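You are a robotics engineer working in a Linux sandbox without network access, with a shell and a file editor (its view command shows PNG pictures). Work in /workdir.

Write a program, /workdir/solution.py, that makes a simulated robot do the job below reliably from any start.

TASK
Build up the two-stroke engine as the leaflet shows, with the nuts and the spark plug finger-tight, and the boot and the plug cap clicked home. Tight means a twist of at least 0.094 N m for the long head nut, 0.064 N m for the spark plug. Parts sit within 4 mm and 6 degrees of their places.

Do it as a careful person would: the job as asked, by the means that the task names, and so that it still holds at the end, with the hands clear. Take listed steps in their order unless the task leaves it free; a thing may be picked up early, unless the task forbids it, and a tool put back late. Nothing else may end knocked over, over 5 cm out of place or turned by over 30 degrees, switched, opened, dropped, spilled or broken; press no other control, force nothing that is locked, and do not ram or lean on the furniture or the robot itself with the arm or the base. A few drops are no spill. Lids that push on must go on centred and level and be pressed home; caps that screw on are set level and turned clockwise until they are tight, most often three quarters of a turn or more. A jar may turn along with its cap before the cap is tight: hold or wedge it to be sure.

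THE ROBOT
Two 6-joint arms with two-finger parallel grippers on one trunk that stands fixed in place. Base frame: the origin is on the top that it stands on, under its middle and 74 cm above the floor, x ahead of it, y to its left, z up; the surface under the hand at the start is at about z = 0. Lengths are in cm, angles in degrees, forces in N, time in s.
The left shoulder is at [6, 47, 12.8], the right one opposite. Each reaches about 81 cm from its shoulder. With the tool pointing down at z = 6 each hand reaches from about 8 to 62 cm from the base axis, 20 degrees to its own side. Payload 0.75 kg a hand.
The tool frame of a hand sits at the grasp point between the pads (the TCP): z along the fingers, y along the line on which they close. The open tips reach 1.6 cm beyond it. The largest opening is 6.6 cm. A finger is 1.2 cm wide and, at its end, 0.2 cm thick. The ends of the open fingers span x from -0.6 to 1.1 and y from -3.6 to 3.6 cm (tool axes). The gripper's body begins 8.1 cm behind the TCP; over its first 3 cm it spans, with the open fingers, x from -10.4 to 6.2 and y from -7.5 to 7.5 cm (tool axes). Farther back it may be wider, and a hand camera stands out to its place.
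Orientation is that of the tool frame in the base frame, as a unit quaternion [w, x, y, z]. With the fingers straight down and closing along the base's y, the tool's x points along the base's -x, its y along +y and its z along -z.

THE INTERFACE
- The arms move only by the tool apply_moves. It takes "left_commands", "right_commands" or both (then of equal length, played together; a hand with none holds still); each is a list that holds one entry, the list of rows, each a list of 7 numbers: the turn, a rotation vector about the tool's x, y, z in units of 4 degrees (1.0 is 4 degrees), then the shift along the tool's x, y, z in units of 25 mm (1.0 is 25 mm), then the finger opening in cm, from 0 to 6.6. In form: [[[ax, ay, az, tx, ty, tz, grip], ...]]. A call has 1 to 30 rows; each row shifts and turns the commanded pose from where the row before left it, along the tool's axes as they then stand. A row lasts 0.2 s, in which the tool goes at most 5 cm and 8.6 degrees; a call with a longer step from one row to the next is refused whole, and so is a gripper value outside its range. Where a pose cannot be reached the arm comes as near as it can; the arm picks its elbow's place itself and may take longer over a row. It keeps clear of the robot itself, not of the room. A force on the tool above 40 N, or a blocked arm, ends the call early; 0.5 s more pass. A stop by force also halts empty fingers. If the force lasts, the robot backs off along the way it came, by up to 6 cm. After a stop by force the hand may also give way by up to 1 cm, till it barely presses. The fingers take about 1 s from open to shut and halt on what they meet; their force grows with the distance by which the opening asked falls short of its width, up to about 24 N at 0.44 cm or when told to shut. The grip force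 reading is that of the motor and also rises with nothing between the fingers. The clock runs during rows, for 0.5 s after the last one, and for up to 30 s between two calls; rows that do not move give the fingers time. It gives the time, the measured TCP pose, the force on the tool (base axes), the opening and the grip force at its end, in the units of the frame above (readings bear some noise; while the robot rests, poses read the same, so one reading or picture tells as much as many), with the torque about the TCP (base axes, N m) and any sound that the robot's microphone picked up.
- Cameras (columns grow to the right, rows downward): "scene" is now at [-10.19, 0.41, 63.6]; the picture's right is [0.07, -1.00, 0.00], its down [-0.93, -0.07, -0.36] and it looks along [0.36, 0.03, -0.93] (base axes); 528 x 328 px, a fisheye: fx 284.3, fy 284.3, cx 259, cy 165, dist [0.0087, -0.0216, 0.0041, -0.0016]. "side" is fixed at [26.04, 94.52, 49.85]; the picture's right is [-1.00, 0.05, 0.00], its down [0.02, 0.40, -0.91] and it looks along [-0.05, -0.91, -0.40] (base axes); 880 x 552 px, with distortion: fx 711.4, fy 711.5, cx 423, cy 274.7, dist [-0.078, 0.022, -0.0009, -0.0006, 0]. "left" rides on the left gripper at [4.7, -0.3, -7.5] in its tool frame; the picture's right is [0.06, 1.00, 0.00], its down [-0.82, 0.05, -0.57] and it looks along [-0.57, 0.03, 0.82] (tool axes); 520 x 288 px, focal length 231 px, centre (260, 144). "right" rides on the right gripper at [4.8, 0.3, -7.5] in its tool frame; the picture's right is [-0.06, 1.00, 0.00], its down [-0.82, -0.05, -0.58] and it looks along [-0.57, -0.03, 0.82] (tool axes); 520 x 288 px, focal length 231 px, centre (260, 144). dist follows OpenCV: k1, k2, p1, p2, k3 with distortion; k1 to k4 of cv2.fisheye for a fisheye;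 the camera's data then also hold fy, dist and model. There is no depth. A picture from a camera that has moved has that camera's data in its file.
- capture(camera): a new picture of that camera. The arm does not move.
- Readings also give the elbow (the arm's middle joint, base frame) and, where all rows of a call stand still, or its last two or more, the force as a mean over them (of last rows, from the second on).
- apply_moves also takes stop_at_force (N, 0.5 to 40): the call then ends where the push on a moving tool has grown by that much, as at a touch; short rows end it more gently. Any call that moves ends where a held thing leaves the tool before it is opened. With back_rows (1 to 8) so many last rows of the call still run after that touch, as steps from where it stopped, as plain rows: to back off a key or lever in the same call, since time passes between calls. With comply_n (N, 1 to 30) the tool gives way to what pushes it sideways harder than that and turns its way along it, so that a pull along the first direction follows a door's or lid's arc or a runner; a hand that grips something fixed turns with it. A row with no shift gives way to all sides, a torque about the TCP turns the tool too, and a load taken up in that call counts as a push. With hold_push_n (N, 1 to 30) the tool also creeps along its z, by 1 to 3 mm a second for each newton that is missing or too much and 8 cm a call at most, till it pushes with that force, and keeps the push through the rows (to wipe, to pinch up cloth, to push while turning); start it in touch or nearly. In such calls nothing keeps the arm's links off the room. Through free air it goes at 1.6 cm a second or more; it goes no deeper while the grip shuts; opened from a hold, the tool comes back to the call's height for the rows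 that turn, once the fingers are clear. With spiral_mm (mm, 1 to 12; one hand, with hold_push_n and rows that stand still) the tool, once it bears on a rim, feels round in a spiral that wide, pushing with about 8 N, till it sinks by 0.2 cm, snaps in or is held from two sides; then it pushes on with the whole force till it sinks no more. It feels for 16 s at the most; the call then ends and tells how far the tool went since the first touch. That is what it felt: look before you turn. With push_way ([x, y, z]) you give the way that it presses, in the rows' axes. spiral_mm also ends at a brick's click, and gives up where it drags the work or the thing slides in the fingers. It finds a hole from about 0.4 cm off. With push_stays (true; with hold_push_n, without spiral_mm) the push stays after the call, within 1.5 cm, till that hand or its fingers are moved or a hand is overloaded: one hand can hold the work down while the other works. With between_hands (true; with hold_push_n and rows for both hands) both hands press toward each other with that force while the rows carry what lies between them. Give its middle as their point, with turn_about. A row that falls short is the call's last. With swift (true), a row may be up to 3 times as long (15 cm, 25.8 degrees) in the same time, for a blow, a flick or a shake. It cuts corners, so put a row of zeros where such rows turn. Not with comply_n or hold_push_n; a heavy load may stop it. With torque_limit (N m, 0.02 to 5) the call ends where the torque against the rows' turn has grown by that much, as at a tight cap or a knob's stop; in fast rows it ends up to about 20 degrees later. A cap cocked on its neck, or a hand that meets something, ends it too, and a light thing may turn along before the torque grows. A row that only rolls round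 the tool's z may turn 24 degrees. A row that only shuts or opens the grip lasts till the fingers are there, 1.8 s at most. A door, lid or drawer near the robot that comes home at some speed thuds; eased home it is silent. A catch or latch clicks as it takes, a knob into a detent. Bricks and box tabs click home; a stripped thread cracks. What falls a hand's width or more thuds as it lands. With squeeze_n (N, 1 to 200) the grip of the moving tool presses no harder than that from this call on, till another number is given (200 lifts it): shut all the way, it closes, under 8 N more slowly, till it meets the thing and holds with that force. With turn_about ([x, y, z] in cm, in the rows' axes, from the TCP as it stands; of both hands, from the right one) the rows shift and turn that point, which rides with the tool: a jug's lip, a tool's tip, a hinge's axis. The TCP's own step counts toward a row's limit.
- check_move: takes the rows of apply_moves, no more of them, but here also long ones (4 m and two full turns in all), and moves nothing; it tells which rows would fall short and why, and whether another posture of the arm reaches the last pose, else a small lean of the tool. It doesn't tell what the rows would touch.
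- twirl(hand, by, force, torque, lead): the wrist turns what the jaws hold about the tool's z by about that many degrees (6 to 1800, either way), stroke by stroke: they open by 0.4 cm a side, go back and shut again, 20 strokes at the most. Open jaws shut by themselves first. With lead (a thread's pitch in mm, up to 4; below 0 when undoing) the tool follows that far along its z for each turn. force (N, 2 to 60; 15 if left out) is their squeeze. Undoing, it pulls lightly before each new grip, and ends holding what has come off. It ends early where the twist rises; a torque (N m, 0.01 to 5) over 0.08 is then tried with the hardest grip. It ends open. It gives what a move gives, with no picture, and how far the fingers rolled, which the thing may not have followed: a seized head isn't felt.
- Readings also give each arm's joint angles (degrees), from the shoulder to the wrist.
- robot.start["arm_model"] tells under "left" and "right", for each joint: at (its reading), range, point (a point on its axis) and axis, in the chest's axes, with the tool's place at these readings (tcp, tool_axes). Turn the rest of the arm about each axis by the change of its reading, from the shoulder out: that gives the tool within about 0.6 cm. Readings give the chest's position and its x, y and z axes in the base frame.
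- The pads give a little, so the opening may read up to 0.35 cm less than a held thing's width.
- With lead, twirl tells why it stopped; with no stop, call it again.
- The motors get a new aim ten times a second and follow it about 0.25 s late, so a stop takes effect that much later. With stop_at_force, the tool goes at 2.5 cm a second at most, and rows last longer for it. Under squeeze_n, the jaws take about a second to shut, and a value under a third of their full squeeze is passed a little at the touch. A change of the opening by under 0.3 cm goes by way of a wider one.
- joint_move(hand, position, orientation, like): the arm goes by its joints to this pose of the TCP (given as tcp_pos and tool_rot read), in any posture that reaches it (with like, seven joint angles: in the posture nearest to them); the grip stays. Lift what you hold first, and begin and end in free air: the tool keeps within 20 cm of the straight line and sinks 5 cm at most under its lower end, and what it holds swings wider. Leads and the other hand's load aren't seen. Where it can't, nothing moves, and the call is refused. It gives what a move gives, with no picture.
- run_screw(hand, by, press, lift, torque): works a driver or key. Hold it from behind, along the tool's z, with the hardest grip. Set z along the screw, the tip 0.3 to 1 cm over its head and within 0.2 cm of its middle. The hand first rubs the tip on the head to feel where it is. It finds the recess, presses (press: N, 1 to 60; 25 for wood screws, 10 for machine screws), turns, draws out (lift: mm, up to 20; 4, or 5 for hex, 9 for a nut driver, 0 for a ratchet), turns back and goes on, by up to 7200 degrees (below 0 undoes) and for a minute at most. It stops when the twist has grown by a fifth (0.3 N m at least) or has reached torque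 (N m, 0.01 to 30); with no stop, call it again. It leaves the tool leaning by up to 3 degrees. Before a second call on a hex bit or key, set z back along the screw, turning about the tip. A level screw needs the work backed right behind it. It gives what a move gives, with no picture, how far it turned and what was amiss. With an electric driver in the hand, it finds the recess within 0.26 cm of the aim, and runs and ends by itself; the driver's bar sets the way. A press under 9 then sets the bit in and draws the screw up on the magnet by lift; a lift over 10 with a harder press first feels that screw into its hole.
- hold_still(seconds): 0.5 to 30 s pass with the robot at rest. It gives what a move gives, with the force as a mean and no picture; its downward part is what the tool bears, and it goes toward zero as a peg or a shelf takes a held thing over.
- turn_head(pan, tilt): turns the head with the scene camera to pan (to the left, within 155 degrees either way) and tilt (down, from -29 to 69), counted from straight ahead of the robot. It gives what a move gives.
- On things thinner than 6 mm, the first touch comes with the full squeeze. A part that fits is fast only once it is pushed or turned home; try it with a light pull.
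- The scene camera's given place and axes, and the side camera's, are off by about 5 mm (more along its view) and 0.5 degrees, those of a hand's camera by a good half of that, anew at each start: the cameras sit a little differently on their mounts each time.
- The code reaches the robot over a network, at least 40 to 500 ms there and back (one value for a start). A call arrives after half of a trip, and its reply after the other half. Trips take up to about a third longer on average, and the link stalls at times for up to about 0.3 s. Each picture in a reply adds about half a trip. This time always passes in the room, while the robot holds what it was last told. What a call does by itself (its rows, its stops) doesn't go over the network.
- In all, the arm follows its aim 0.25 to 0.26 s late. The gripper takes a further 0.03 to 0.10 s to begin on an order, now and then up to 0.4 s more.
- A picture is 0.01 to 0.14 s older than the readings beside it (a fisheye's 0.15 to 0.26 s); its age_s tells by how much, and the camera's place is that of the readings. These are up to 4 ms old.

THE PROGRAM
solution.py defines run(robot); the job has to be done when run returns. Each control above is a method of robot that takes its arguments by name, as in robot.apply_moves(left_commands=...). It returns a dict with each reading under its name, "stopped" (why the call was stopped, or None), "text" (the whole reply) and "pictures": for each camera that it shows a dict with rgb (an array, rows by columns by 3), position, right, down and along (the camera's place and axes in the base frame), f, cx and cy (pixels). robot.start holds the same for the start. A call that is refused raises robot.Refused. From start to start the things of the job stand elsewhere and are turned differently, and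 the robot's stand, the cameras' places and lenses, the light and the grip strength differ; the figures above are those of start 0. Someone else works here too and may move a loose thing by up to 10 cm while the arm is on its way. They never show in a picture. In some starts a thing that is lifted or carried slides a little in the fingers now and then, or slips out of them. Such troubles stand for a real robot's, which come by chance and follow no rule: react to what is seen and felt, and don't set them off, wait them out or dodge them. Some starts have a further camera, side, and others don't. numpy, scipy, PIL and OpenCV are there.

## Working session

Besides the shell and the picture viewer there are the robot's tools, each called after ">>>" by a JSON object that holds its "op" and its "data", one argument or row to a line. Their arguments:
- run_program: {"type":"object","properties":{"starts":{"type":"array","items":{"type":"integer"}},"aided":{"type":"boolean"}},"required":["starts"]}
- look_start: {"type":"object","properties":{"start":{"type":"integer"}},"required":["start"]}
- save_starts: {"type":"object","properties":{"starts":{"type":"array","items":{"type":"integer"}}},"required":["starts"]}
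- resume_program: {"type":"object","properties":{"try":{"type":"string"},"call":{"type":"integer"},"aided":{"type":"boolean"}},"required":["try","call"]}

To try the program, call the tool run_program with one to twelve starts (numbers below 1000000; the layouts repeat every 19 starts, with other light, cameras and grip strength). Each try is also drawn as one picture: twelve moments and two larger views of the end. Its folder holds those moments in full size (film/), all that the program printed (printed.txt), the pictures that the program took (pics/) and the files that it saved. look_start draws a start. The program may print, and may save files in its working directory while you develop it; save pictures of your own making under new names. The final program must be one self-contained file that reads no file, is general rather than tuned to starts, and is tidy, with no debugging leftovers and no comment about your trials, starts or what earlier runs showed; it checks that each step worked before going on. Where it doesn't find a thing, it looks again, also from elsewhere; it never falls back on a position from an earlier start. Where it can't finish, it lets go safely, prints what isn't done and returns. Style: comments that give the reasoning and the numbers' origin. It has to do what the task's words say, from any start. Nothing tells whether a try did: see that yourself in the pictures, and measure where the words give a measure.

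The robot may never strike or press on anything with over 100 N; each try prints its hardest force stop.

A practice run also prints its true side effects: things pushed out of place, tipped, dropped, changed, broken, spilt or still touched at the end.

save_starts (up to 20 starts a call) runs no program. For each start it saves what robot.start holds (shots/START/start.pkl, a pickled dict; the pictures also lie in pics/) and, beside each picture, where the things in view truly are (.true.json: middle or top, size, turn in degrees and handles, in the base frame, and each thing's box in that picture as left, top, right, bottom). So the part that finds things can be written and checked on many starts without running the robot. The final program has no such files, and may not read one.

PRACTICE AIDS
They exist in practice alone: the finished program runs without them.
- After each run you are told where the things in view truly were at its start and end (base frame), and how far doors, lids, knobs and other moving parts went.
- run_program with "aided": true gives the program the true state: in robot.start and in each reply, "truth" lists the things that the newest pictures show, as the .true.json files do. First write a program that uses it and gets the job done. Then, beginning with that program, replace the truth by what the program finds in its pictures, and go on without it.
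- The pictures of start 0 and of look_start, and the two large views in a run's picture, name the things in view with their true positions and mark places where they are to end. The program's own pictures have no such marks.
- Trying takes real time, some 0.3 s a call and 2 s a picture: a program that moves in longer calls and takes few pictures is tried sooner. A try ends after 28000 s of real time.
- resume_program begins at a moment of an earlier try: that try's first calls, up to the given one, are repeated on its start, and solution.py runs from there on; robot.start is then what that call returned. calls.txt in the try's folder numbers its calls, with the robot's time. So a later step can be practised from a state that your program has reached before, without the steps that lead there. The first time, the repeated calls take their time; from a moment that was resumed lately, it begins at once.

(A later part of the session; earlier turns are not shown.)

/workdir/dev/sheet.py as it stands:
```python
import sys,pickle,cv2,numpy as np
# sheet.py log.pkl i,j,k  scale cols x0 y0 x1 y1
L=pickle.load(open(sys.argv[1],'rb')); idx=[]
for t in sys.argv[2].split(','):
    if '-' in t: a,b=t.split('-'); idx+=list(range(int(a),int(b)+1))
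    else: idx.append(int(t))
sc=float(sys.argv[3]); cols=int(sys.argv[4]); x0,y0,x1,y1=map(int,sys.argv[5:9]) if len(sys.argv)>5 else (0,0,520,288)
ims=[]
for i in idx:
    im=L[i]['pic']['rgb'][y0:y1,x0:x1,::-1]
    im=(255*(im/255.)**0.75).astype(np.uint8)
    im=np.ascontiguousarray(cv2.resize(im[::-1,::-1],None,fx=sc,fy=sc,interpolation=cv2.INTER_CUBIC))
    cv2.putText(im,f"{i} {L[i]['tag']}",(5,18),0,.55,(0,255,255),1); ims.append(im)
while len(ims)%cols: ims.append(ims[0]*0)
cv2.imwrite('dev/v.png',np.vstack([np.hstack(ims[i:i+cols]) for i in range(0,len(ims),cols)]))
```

```bash
cd /workdir; ls -l --time-style=full-iso runs/*start1[03]/printed.txt runs/*start1[03]/pics/000_left.png; cat runs/*start13/printed.txt
```

```text
-rw-r--r-- 1 agent agent 205752 1970-01-01 00:00:00.000000000 +0000 runs/005_start10/pics/000_left.png
-rw-r--r-- 1 agent agent    379 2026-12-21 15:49:53.193458597 +0000 runs/005_start10/printed.txt
-rw-r--r-- 1 agent agent 228529 1970-01-01 00:00:00.000000000 +0000 runs/005_start13/pics/000_left.png
-rw-r--r-- 1 agent agent   8130 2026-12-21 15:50:00.517458597 +0000 runs/005_start13/printed.txt
blocked [20.6        -8.03335476  4.81078619] 0.29934263385119597
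blocked [19.73310487 -9.82741138  4.79336788] 0.7933678848677876
blocked [ 19.3883966  -12.42885299   4.54863059] 0.9715708106820877
arrived [0. 0. 0.] [-0.11  0.48 -0.05] [ 0.53  0.21 -0.52  0.14  1.98 -0.52] [-5.4, 3.3, -3.5]
still 1 [0. 0. 0.] [-0.1   0.46 -0.02] [ 0.47  0.24 -0.63  0.24  2.01 -0.54] [-3.1, 3.3, -2.7]
still 3 [0. 0. 0.] [-0.09  0.46  0.01] [ 0.54  0.21 -0.59  0.09  1.96 -0.43] [-2.9, 2.7, -1.8]
still 8 [0. 0. 0.] [-0.07  0.41  0.05] [ 0.44  0.28 -0.78  0.24  1.99 -0.59] [-2.2, 0.9, -1.1]
ax0 [0.1 0.  0. ] [-0.06  0.4   0.07] [ 0.34  0.15 -0.67  0.28  1.95 -0.69] [-4.5, 2.3, -2.1]
ax0 [0.2 0.  0. ] [-0.04  0.38  0.03] [ 0.24  0.05 -0.47  0.3   1.82 -0.74] [-7.5, 5.2, -4.7]
ax0 [0.3 0.  0. ] [-0.01  0.35 -0.05] [ 0.21  0.11 -0.39  0.15  1.9  -0.39] [-8.0, 4.2, -5.5]
ax0 [0.4 0.  0. ] [ 0.06  0.31 -0.05] [ 0.13  0.11 -0.38  0.17  1.86 -0.46] [-8.2, 4.7, -5.3]
ax0 [0.5 0.  0. ] [ 0.08  0.31 -0.03] [ 0.06 -0.01 -0.28  0.2   1.83 -0.54] [-8.2, 4.3, -5.1]
ax0 [0.6 0.  0. ] [ 0.21  0.29 -0.07] [ 0.06  0.05 -0.28  0.19  1.78 -0.5 ] [-8.8, 4.5, -4.9]
ax0 [0.7 0.  0. ] [ 0.31  0.31 -0.06] [ 0.09  0.03 -0.27  0.19  1.8  -0.49] [-8.4, 4.9, -6.2]
ax0 [0.8 0.  0. ] [ 0.48  0.3  -0.07] [ 0.14  0.15 -0.4   0.18  1.83 -0.45] [-8.5, 5.2, -5.4]
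ax0 [0.7 0.  0. ] [ 0.5   0.3  -0.05] [ 0.25  0.34 -0.66  0.15  1.95 -0.38] [-4.7, 3.1, -3.7]
ax0 [0.6 0.  0. ] [ 0.51  0.3  -0.03] [ 0.35  0.51 -0.91  0.13  2.07 -0.33] [-3.5, 1.1, -1.9]
ax0 [0.5 0.  0. ] [ 0.51  0.3  -0.03] [ 0.44  0.67 -1.09  0.11  2.14 -0.26] [-0.1, -1.1, -0.1]
ax0 [0.4 0.  0. ] [ 0.51  0.3  -0.03] [ 0.54  0.82 -1.28  0.08  2.21 -0.18] [3.1, -1.6, 1.4]
ax0 [0.3 0.  0. ] [ 0.51  0.3  -0.03] [ 0.64  0.91 -1.35  0.02  2.14 -0.05] [5.8, -4.4, 3.2]
ax0 [0.2 0.  0. ] [ 0.54  0.28 -0.15] [ 0.72  1.1  -1.35 -0.01  1.97 -0.04] [8.1, -4.2, 4.5]
ax0 [0.1 0.  0. ] [ 0.34  0.18 -0.32] [ 0.51  1.14 -1.1   0.01  1.77  0.05] [9.6, -5.9, 4.0]
ax0 [0. 0. 0.] [ 0.29  0.21 -0.25] [ 0.6   1.19 -1.29  0.    1.93  0.06] [10.5, -5.8, 4.2]
ax0 [-0.1  0.   0. ] [ 0.14  0.17 -0.19] [ 0.5   1.15 -1.36  0.04  1.98 -0.08] [9.3, -5.9, 4.3]
ax0 [-0.2  0.   0. ] [ 0.12  0.18 -0.2 ] [ 0.6   1.27 -1.47  0.02  2.02  0.  ] [9.8, -5.2, 3.9]
ax0 [-0.3  0.   0. ] [ 0.02  0.16 -0.25] [ 0.57  1.28 -1.39  0.01  1.93  0.03] [9.9, -5.6, 4.1]
ax0 [-0.4  0.   0. ] [-0.13  0.17 -0.18] [ 0.54  1.13 -1.31 -0.    1.87  0.  ] [8.3, -5.3, 3.5]
ax0 [-0.3  0.   0. ] [-0.16  0.16 -0.18] [ 0.41  0.94 -1.09  0.03  1.77 -0.11] [4.1, -2.9, 1.7]
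ax0 [-0.2  0.   0. ] [-0.16  0.16 -0.18] [ 0.31  0.79 -0.91  0.06  1.7  -0.19] [2.7, -1.4, 0.3]
ax0 [-0.1  0.   0. ] [-0.18  0.17 -0.17] [ 0.2   0.66 -0.81  0.12  1.78 -0.33] [-0.1, -0.8, -1.8]
ax0 [0. 0. 0.] [-0.22  0.19 -0.15] [ 0.11  0.52 -0.71  0.16  1.91 -0.31] [-2.5, 1.3, -2.9]
ax1 [0.  0.1 0. ] [-0.21  0.19 -0.14] [ 0.04  0.59 -0.76  0.04  1.78 -0.31] [-2.8, 0.9, -3.0]
ax1 [0.  0.2 0. ] [-0.23  0.2  -0.14] [-0.15  0.72 -0.96  0.25  1.84 -0.58] [-1.1, -0.7, -2.1]
ax1 [0.  0.3 0. ] [-0.08  0.38 -0.12] [ 0.08  0.83 -1.13  0.22  1.96 -0.56] [-0.1, -2.4, -0.5]
ax1 [0.  0.4 0. ] [-0.04  0.44 -0.12] [ 0.06  0.94 -1.26  0.23  1.96 -0.58] [2.9, -3.8, 0.8]
ax1 [0.  0.5 0. ] [-0.01  0.49 -0.12] [ 0.02  1.04 -1.38  0.25  1.96 -0.63] [6.5, -5.5, 2.0]
ax1 [0.  0.6 0. ] [ 0.02  0.53 -0.12] [-0.03  1.15 -1.51  0.27  1.95 -0.69] [5.0, -5.7, 2.3]
ax1 [0.  0.7 0. ] [ 0.    0.55 -0.16] [-0.17  1.18 -1.47  0.33  1.78 -0.94] [7.6, -7.0, 3.4]
ax1 [0.  0.8 0. ] [ 0.07  0.74 -0.19] [ 0.03  1.22 -1.45  0.25  1.87 -0.58] [8.5, -7.3, 5.0]
ax1 [0.  0.7 0. ] [ 0.06  0.76 -0.2 ] [ 0.18  1.07 -1.25  0.19  1.9  -0.42] [4.7, -4.8, 1.9]
ax1 [0.  0.6 0. ] [ 0.06  0.77 -0.2 ] [ 0.32  0.95 -1.11  0.15  1.96 -0.27] [5.9, -4.2, 0.3]
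ax1 [0.  0.5 0. ] [ 0.05  0.77 -0.19] [ 0.44  0.82 -0.98  0.11  2.01 -0.16] [2.0, -0.9, -1.2]
ax1 [0.  0.4 0. ] [ 0.05  0.77 -0.17] [ 0.58  0.71 -0.89  0.07  2.1  -0.04] [0.7, 0.3, -2.6]
ax1 [0.  0.3 0. ] [ 0.03  0.74 -0.15] [ 0.65  0.6  -0.8   0.04  2.15  0.02] [-1.7, 2.0, -3.2]
ax1 [0.  0.2 0. ] [-0.01  0.68 -0.13] [ 0.65  0.47 -0.68  0.07  2.12 -0.15] [-5.0, 5.2, -5.8]
ax1 [0.  0.1 0. ] [-0.08  0.57 -0.09] [ 0.59  0.33 -0.57  0.03  2.05 -0.02] [-2.9, 3.1, -3.1]
ax1 [0. 0. 0.] [-0.09  0.53 -0.05] [ 0.66  0.25 -0.55  0.02  2.13  0.01] [-5.6, 5.6, -5.4]
ax1 [ 0.  -0.1  0. ] [-0.15  0.39 -0.04] [ 0.55  0.13 -0.4   0.01  1.95 -0.04] [-7.0, 7.0, -5.8]
ax1 [ 0.  -0.2  0. ] [-0.14  0.37 -0.02] [ 0.67  0.05 -0.35 -0.02  2.03  0.05] [-6.0, 6.3, -5.3]
ax1 [ 0.  -0.3  0. ] [-0.13  0.22  0.01] [ 0.61  0.13 -0.49  0.    2.06 -0.03] [-7.2, 6.7, -5.3]
ax1 [ 0.  -0.4  0. ] [-0.06  0.17 -0.  ] [ 0.74  0.17 -0.53 -0.04  2.12  0.09] [-7.9, 7.3, -5.3]
ax1 [ 0.  -0.3  0. ] [-0.03  0.15  0.02] [ 0.63  0.3  -0.68 -0.06  1.99  0.1 ] [-2.4, 3.4, -1.8]
ax1 [ 0.  -0.2  0. ] [-0.03  0.14  0.03] [ 0.49  0.42 -0.85 -0.01  1.96 -0.05] [-3.3, 2.7, -2.4]
ax1 [ 0.  -0.1  0. ] [-0.03  0.14  0.03] [ 0.36  0.54 -0.98  0.03  1.91 -0.18] [0.1, -0.8, 0.3]
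ax1 [0. 0. 0.] [-0.03  0.14  0.03] [ 0.23  0.65 -1.11  0.08  1.86 -0.31] [1.3, -2.1, 0.9]
ax2 [0.  0.  0.1] [-0.1   0.18  0.01] [ 0.21  0.65 -0.95  0.12  1.96 -0.24] [-0.3, -0.7, -2.2]
ax2 [0.  0.  0.2] [-0.14  0.2   0.02] [ 0.25  0.65 -0.77 -0.01  1.95 -0.13] [-3.7, 2.0, -3.8]
ax2 [0.  0.  0.3] [-0.13  0.2   0.04] [ 0.26  0.66 -0.63 -0.04  1.83 -0.05] [-2.7, 1.8, -4.4]
ax2 [0.  0.  0.4] [-0.15  0.22  0.07] [ 0.26  0.6  -0.43 -0.06  1.7   0.03] [-4.8, 3.3, -5.5]
ax2 [0.  0.  0.5] [-0.17  0.21  0.17] [ 0.23  0.58 -0.41 -0.06  1.68  0.01] [-5.1, 3.7, -6.0]
ax2 [0.  0.  0.6] [-0.16  0.2   0.21] [ 0.24  0.63 -0.35 -0.1   1.64  0.23] [-5.5, 3.2, -5.6]
ax2 [0.  0.  0.7] [-0.15  0.22  0.33] [ 0.26  0.6  -0.35 -0.08  1.64  0.07] [-4.5, 3.4, -7.0]
ax2 [0.  0.  0.8] [-0.13  0.19  0.64] [ 0.21  0.62 -0.78  0.05  1.88  0.  ] [-6.0, 4.6, -5.8]
ax2 [0.  0.  0.7] [-0.11  0.18  0.67] [ 0.27  0.62 -0.97 -0.08  1.99  0.  ] [-0.6, 1.6, -1.7]
ax2 [0.  0.  0.6] [-0.09  0.17  0.68] [ 0.22  0.65 -1.25  0.09  2.16 -0.17] [0.7, -0.7, 0.5]
ax2 [0.  0.  0.5] [-0.05  0.15  0.67] [ 0.25  0.59 -1.28  0.04  2.   -0.22] [4.1, -3.8, 3.5]
ax2 [0.  0.  0.4] [0.   0.15 0.61] [ 0.28  0.64 -1.41  0.07  2.05 -0.39] [4.0, -4.4, 4.6]
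ax2 [0.  0.  0.3] [0.03 0.16 0.56] [ 0.27  0.59 -1.45  0.18  2.   -0.42] [5.6, -2.8, 3.7]
ax2 [0.  0.  0.2] [0.02 0.15 0.43] [ 0.23  0.64 -1.5   0.25  2.06 -0.58] [4.9, -3.6, 4.9]
ax2 [0.  0.  0.1] [0.02 0.17 0.3 ] [ 0.25  0.59 -1.37  0.23  1.98 -0.59] [5.0, -4.4, 3.7]
ax2 [0. 0. 0.] [0.   0.19 0.2 ] [ 0.26  0.63 -1.45  0.27  2.16 -0.57] [4.3, -4.4, 4.4]
ax2 [ 0.   0.  -0.1] [0.01 0.19 0.18] [ 0.21  0.63 -1.64  0.43  2.27 -0.72] [3.0, -3.0, 3.5]
ax2 [ 0.   0.  -0.2] [0.03 0.2  0.13] [ 0.26  0.61 -1.67  0.38  2.28 -0.51] [3.9, -2.4, 4.3]
ax2 [ 0.   0.  -0.3] [ 0.03  0.21 -0.05] [ 0.26  0.63 -1.58  0.42  2.24 -0.65] [4.9, -4.1, 4.9]
ax2 [ 0.   0.  -0.4] [ 0.08  0.2  -0.21] [ 0.29  0.65 -1.45  0.36  2.03 -0.52] [4.6, -3.1, 5.1]
ax2 [ 0.   0.  -0.3] [ 0.07  0.21 -0.23] [ 0.28  0.59 -1.16  0.35  1.77 -0.57] [2.2, -2.0, 2.6]
ax2 [ 0.   0.  -0.2] [-0.01  0.24 -0.23] [ 0.31  0.61 -1.02  0.23  1.92 -0.35] [-0.7, 0.3, -0.8]
ax2 [ 0.   0.  -0.1] [-0.06  0.27 -0.24] [ 0.29  0.56 -0.78  0.22  1.86 -0.29] [-4.5, 2.7, -3.6]
ax2 [0. 0. 0.] [-0.1   0.29 -0.24] [ 0.27  0.63 -0.74  0.27  2.   -0.24] [-5.2, 3.2, -5.8]
away [ 0.13 -0.13  0.64] [-0.04  0.21  0.63] [ 0.27  0.23 -0.61  0.24  1.84 -0.01] [-7.3, 5.5, -5.7]
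dither [ 0. -0. -0.] [ 0.01  0.26 -0.13] [ 0.28  0.66 -0.96  0.38  1.89 -0.44] [1.8, -1.8, 0.9]
away [0.35 0.82 0.33] [ 0.28  0.87 -0.16] [-0.06  0.96 -0.68  0.41  1.51 -0.71] [1.2, -2.7, -2.0]
dither [ 0. -0. -0.] [ 0.02  0.29 -0.13] [ 0.35  0.58 -0.82  0.3   1.77 -0.24] [2.4, -0.4, 0.6]
away [ 0.19 -0.52 -0.41] [ 0.1  -0.1  -0.32] [ 0.38  0.14 -0.7   0.37  1.87 -0.15] [-4.4, 4.4, -2.0]
dither [ 0. -0. -0.] [-0.16  0.15 -0.22] [ 0.05  0.66 -0.78  0.29  1.84 -0.26] [-1.7, 2.0, -3.1]
away [ 2.04 -2.56  0.42] [ 1.97 -2.12  0.28] [ 0.49  0.18 -0.26 -0.02  1.56  0.23] [-8.0, 7.1, -6.3]
dither [ 0. -0. -0.] [ 0.09  0.27 -0.26] [ 0.32  0.67 -0.71  0.41  1.52 -0.33] [5.4, -3.4, 2.0]
```

```bash
cd /workdir; python3 -c "
import pickle
L=pickle.load(open('runs/005_start10/log.pkl','rb'))
print([(i,l['tag'],l['read'][l['hand']+'_grip_width']) for i,l in enumerate(L)])"; python3 dev/sheet.py runs/005_start10/log.pkl 0-6,8-10 2.6 5 190 40 330 180; cp dev/v.png dev/v1.png; python3 dev/sheet.py runs/005_start10/log.pkl 23-27 3.2 3 160 20 360 220
```

```text
[(0, 'reed -90 -25', 6.6), (1, 'reed -120 20', 6.6), (2, 'reed -30 20', 6.6), (3, 'reed 170 10', 6.6), (4, 'boot -70 10', 6.6), (5, 'barrel -30 10', 6.6), (6, 'barrel -80 20', 6.6), (7, 'barrel 0 35', 6.6), (8, 'plug 90 -30', 6.6), (9, 'plug 40 0', 6.6), (10, 'plug 100 20', 6.6), (11, 'finger 6.6', 6.6), (12, 'finger 5', 4.99), (13, 'finger 3', 3.02), (14, 'finger 1.5', 1.5), (15, 'finger 0', 0.0), (16, 'finger 6.6', 6.57), (17, 'finger 6.6', 6.6), (18, 'finger 5', 5.0), (19, 'finger 3', 3.02), (20, 'finger 1.5', 1.52), (21, 'finger 0', 0.01), (22, 'finger 6.6', 6.61), (23, 'hand 0', 6.57), (24, 'hand 90', 6.57), (25, 'hand 180', 6.57), (26, 'hand 45', 6.57), (27, 'hand -90', 6.57)]
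```

View /workdir/dev/v1.png

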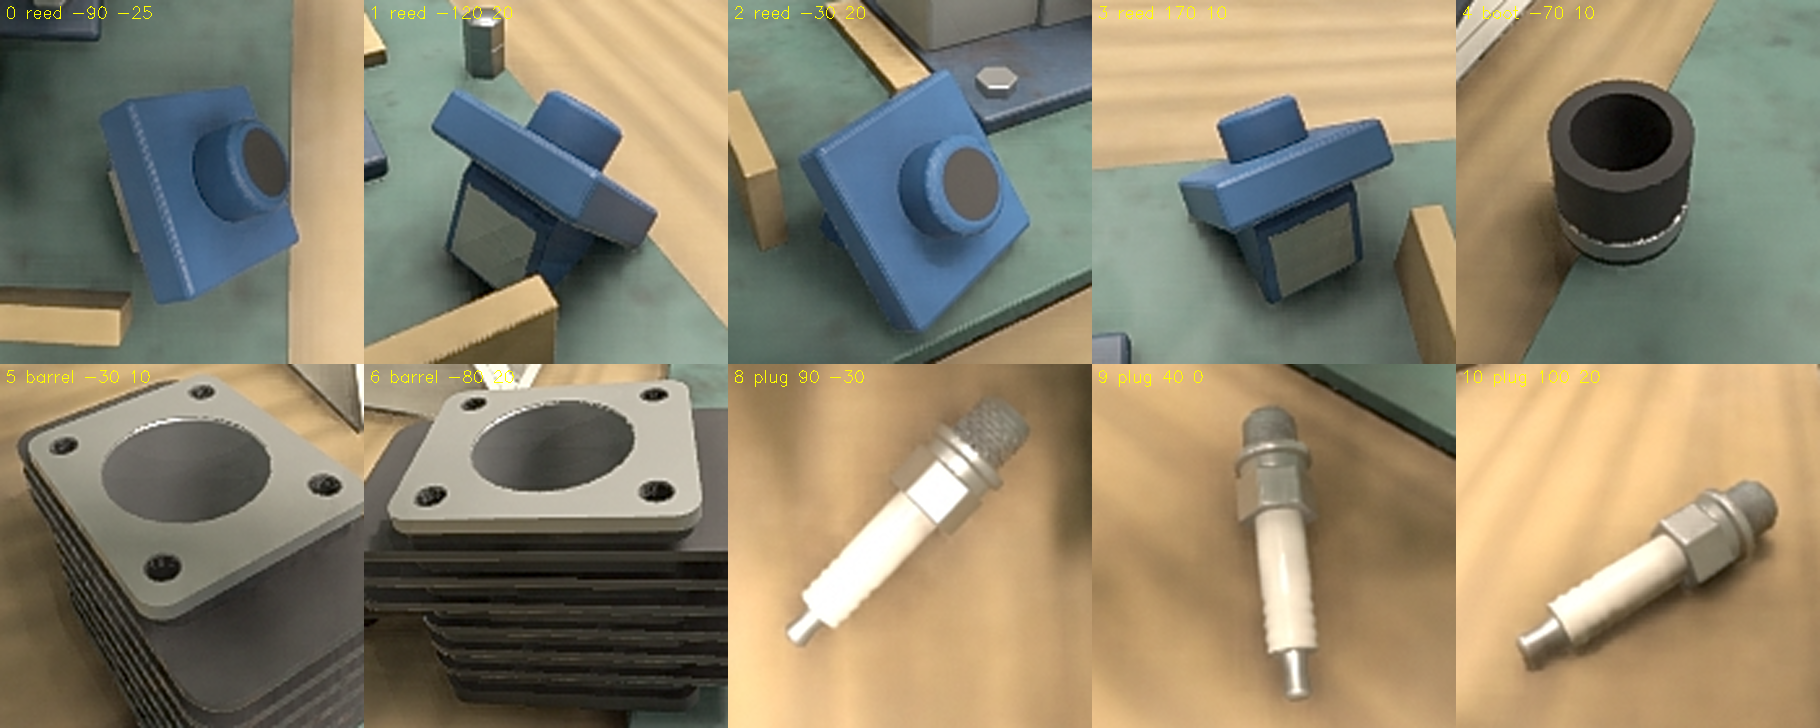

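View /workdir/dev/v.png

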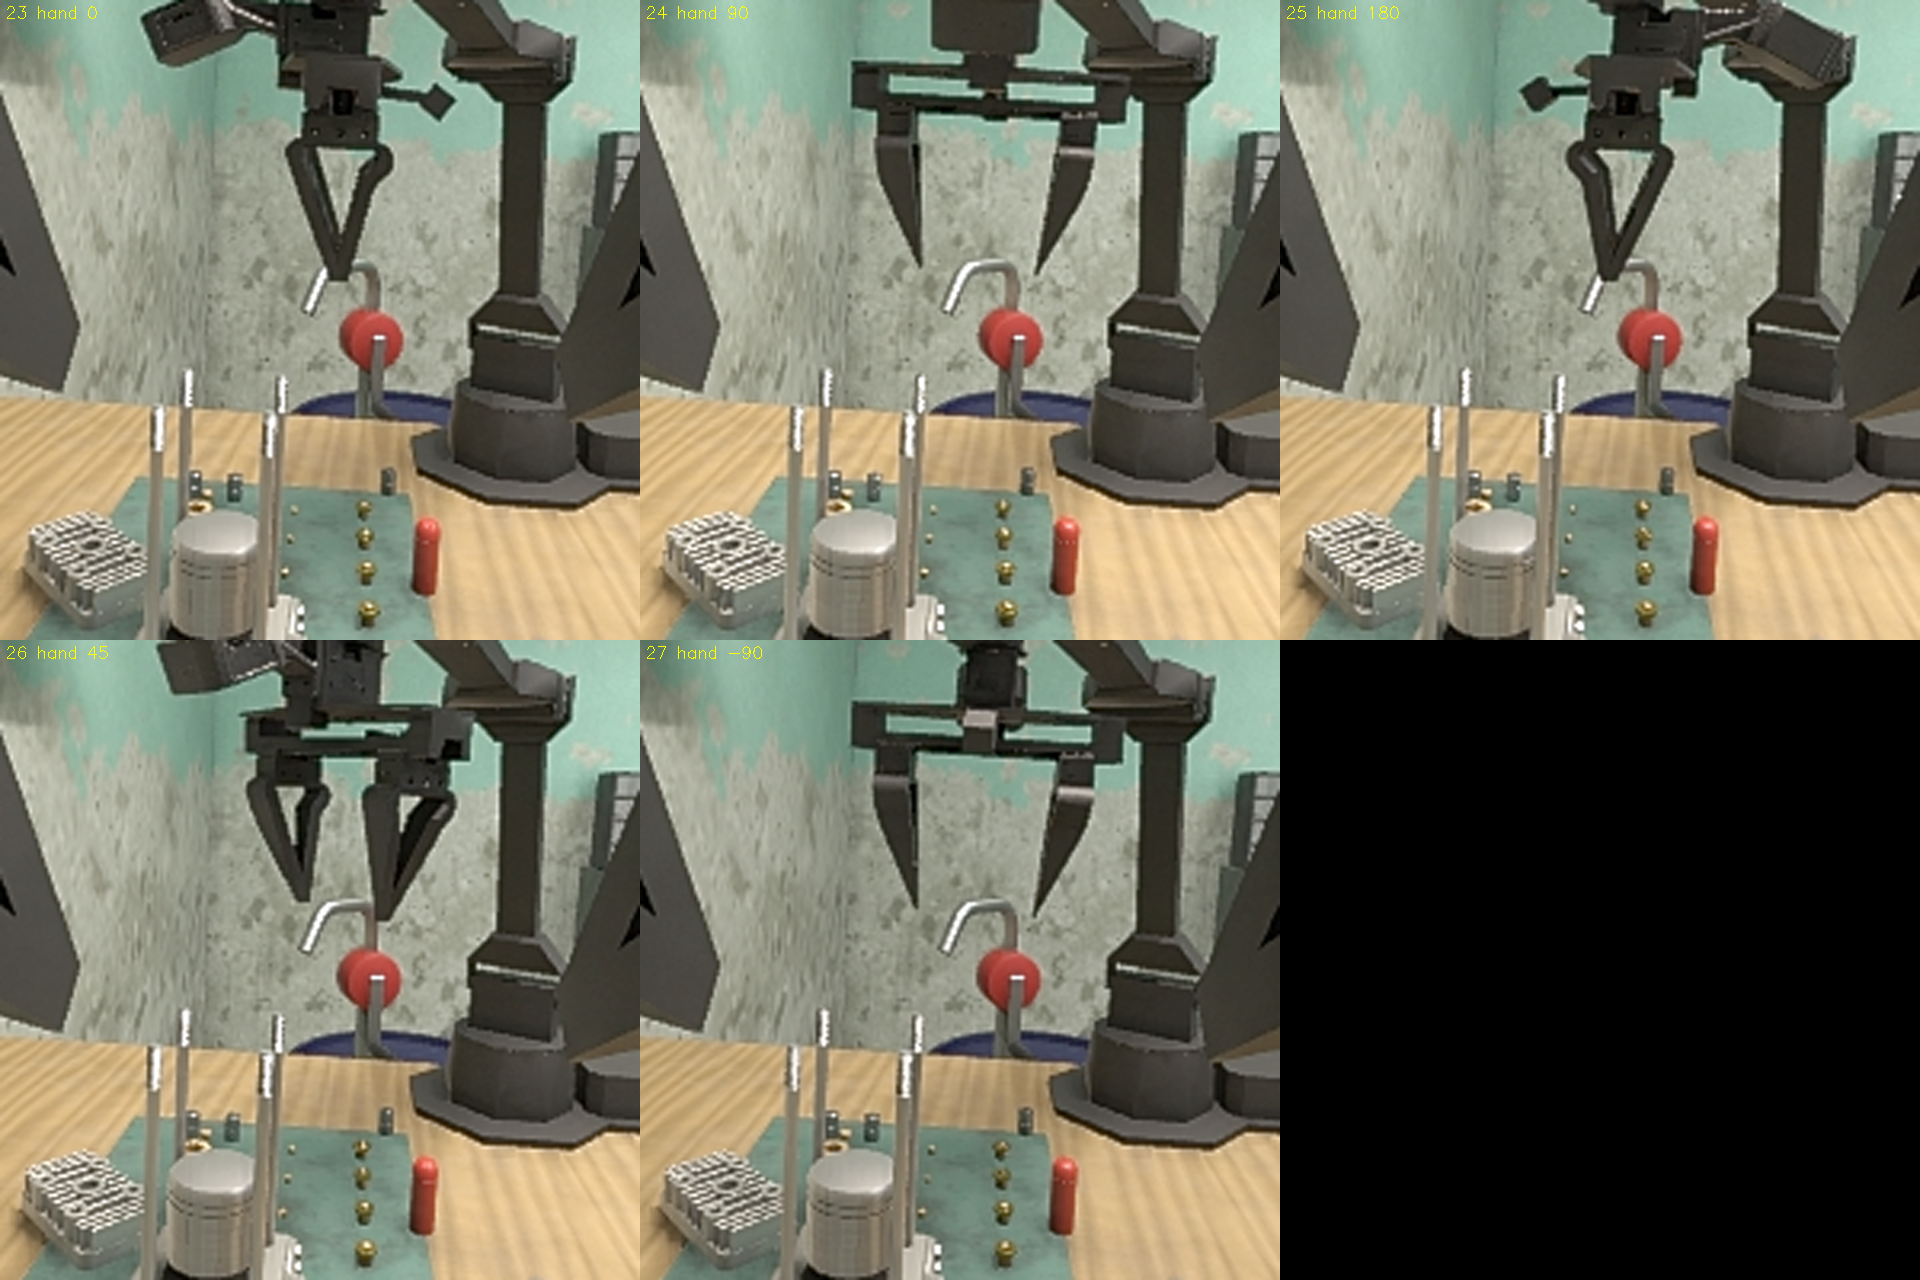

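```bash
cd /workdir; python3 - <<'E'
import pickle,cv2,numpy as np
L=pickle.load(open('runs/005_start10/log.pkl','rb'))
def g(i,sc=1.8,gam=.5): return cv2.resize((255*(L[i]['pic']['rgb'][:,:,::-1]/255.)**gam).astype(np.uint8),None,fx=sc,fy=sc,interpolation=cv2.INTER_CUBIC)
top=np.vstack([np.hstack([g(11),g(13)]),np.hstack([g(17),g(21)])])
a=cv2.imread('runs/003_start6/pics/038_left.png')[::-1,::-1][5:115,230:420]; a=cv2.resize(a,(936,540),interpolation=cv2.INTER_CUBIC)
M=pickle.load(open('runs/004_start0/log.pkl','rb')); b=M[26]['pic']['rgb'][190:288,350:520,::-1]; b=cv2.resize(b,(936,540),interpolation=cv2.INTER_CUBIC)
cv2.imwrite('dev/v.png',np.vstack([top,np.hstack([a,b])]))
E
```

```text
(no output)
```

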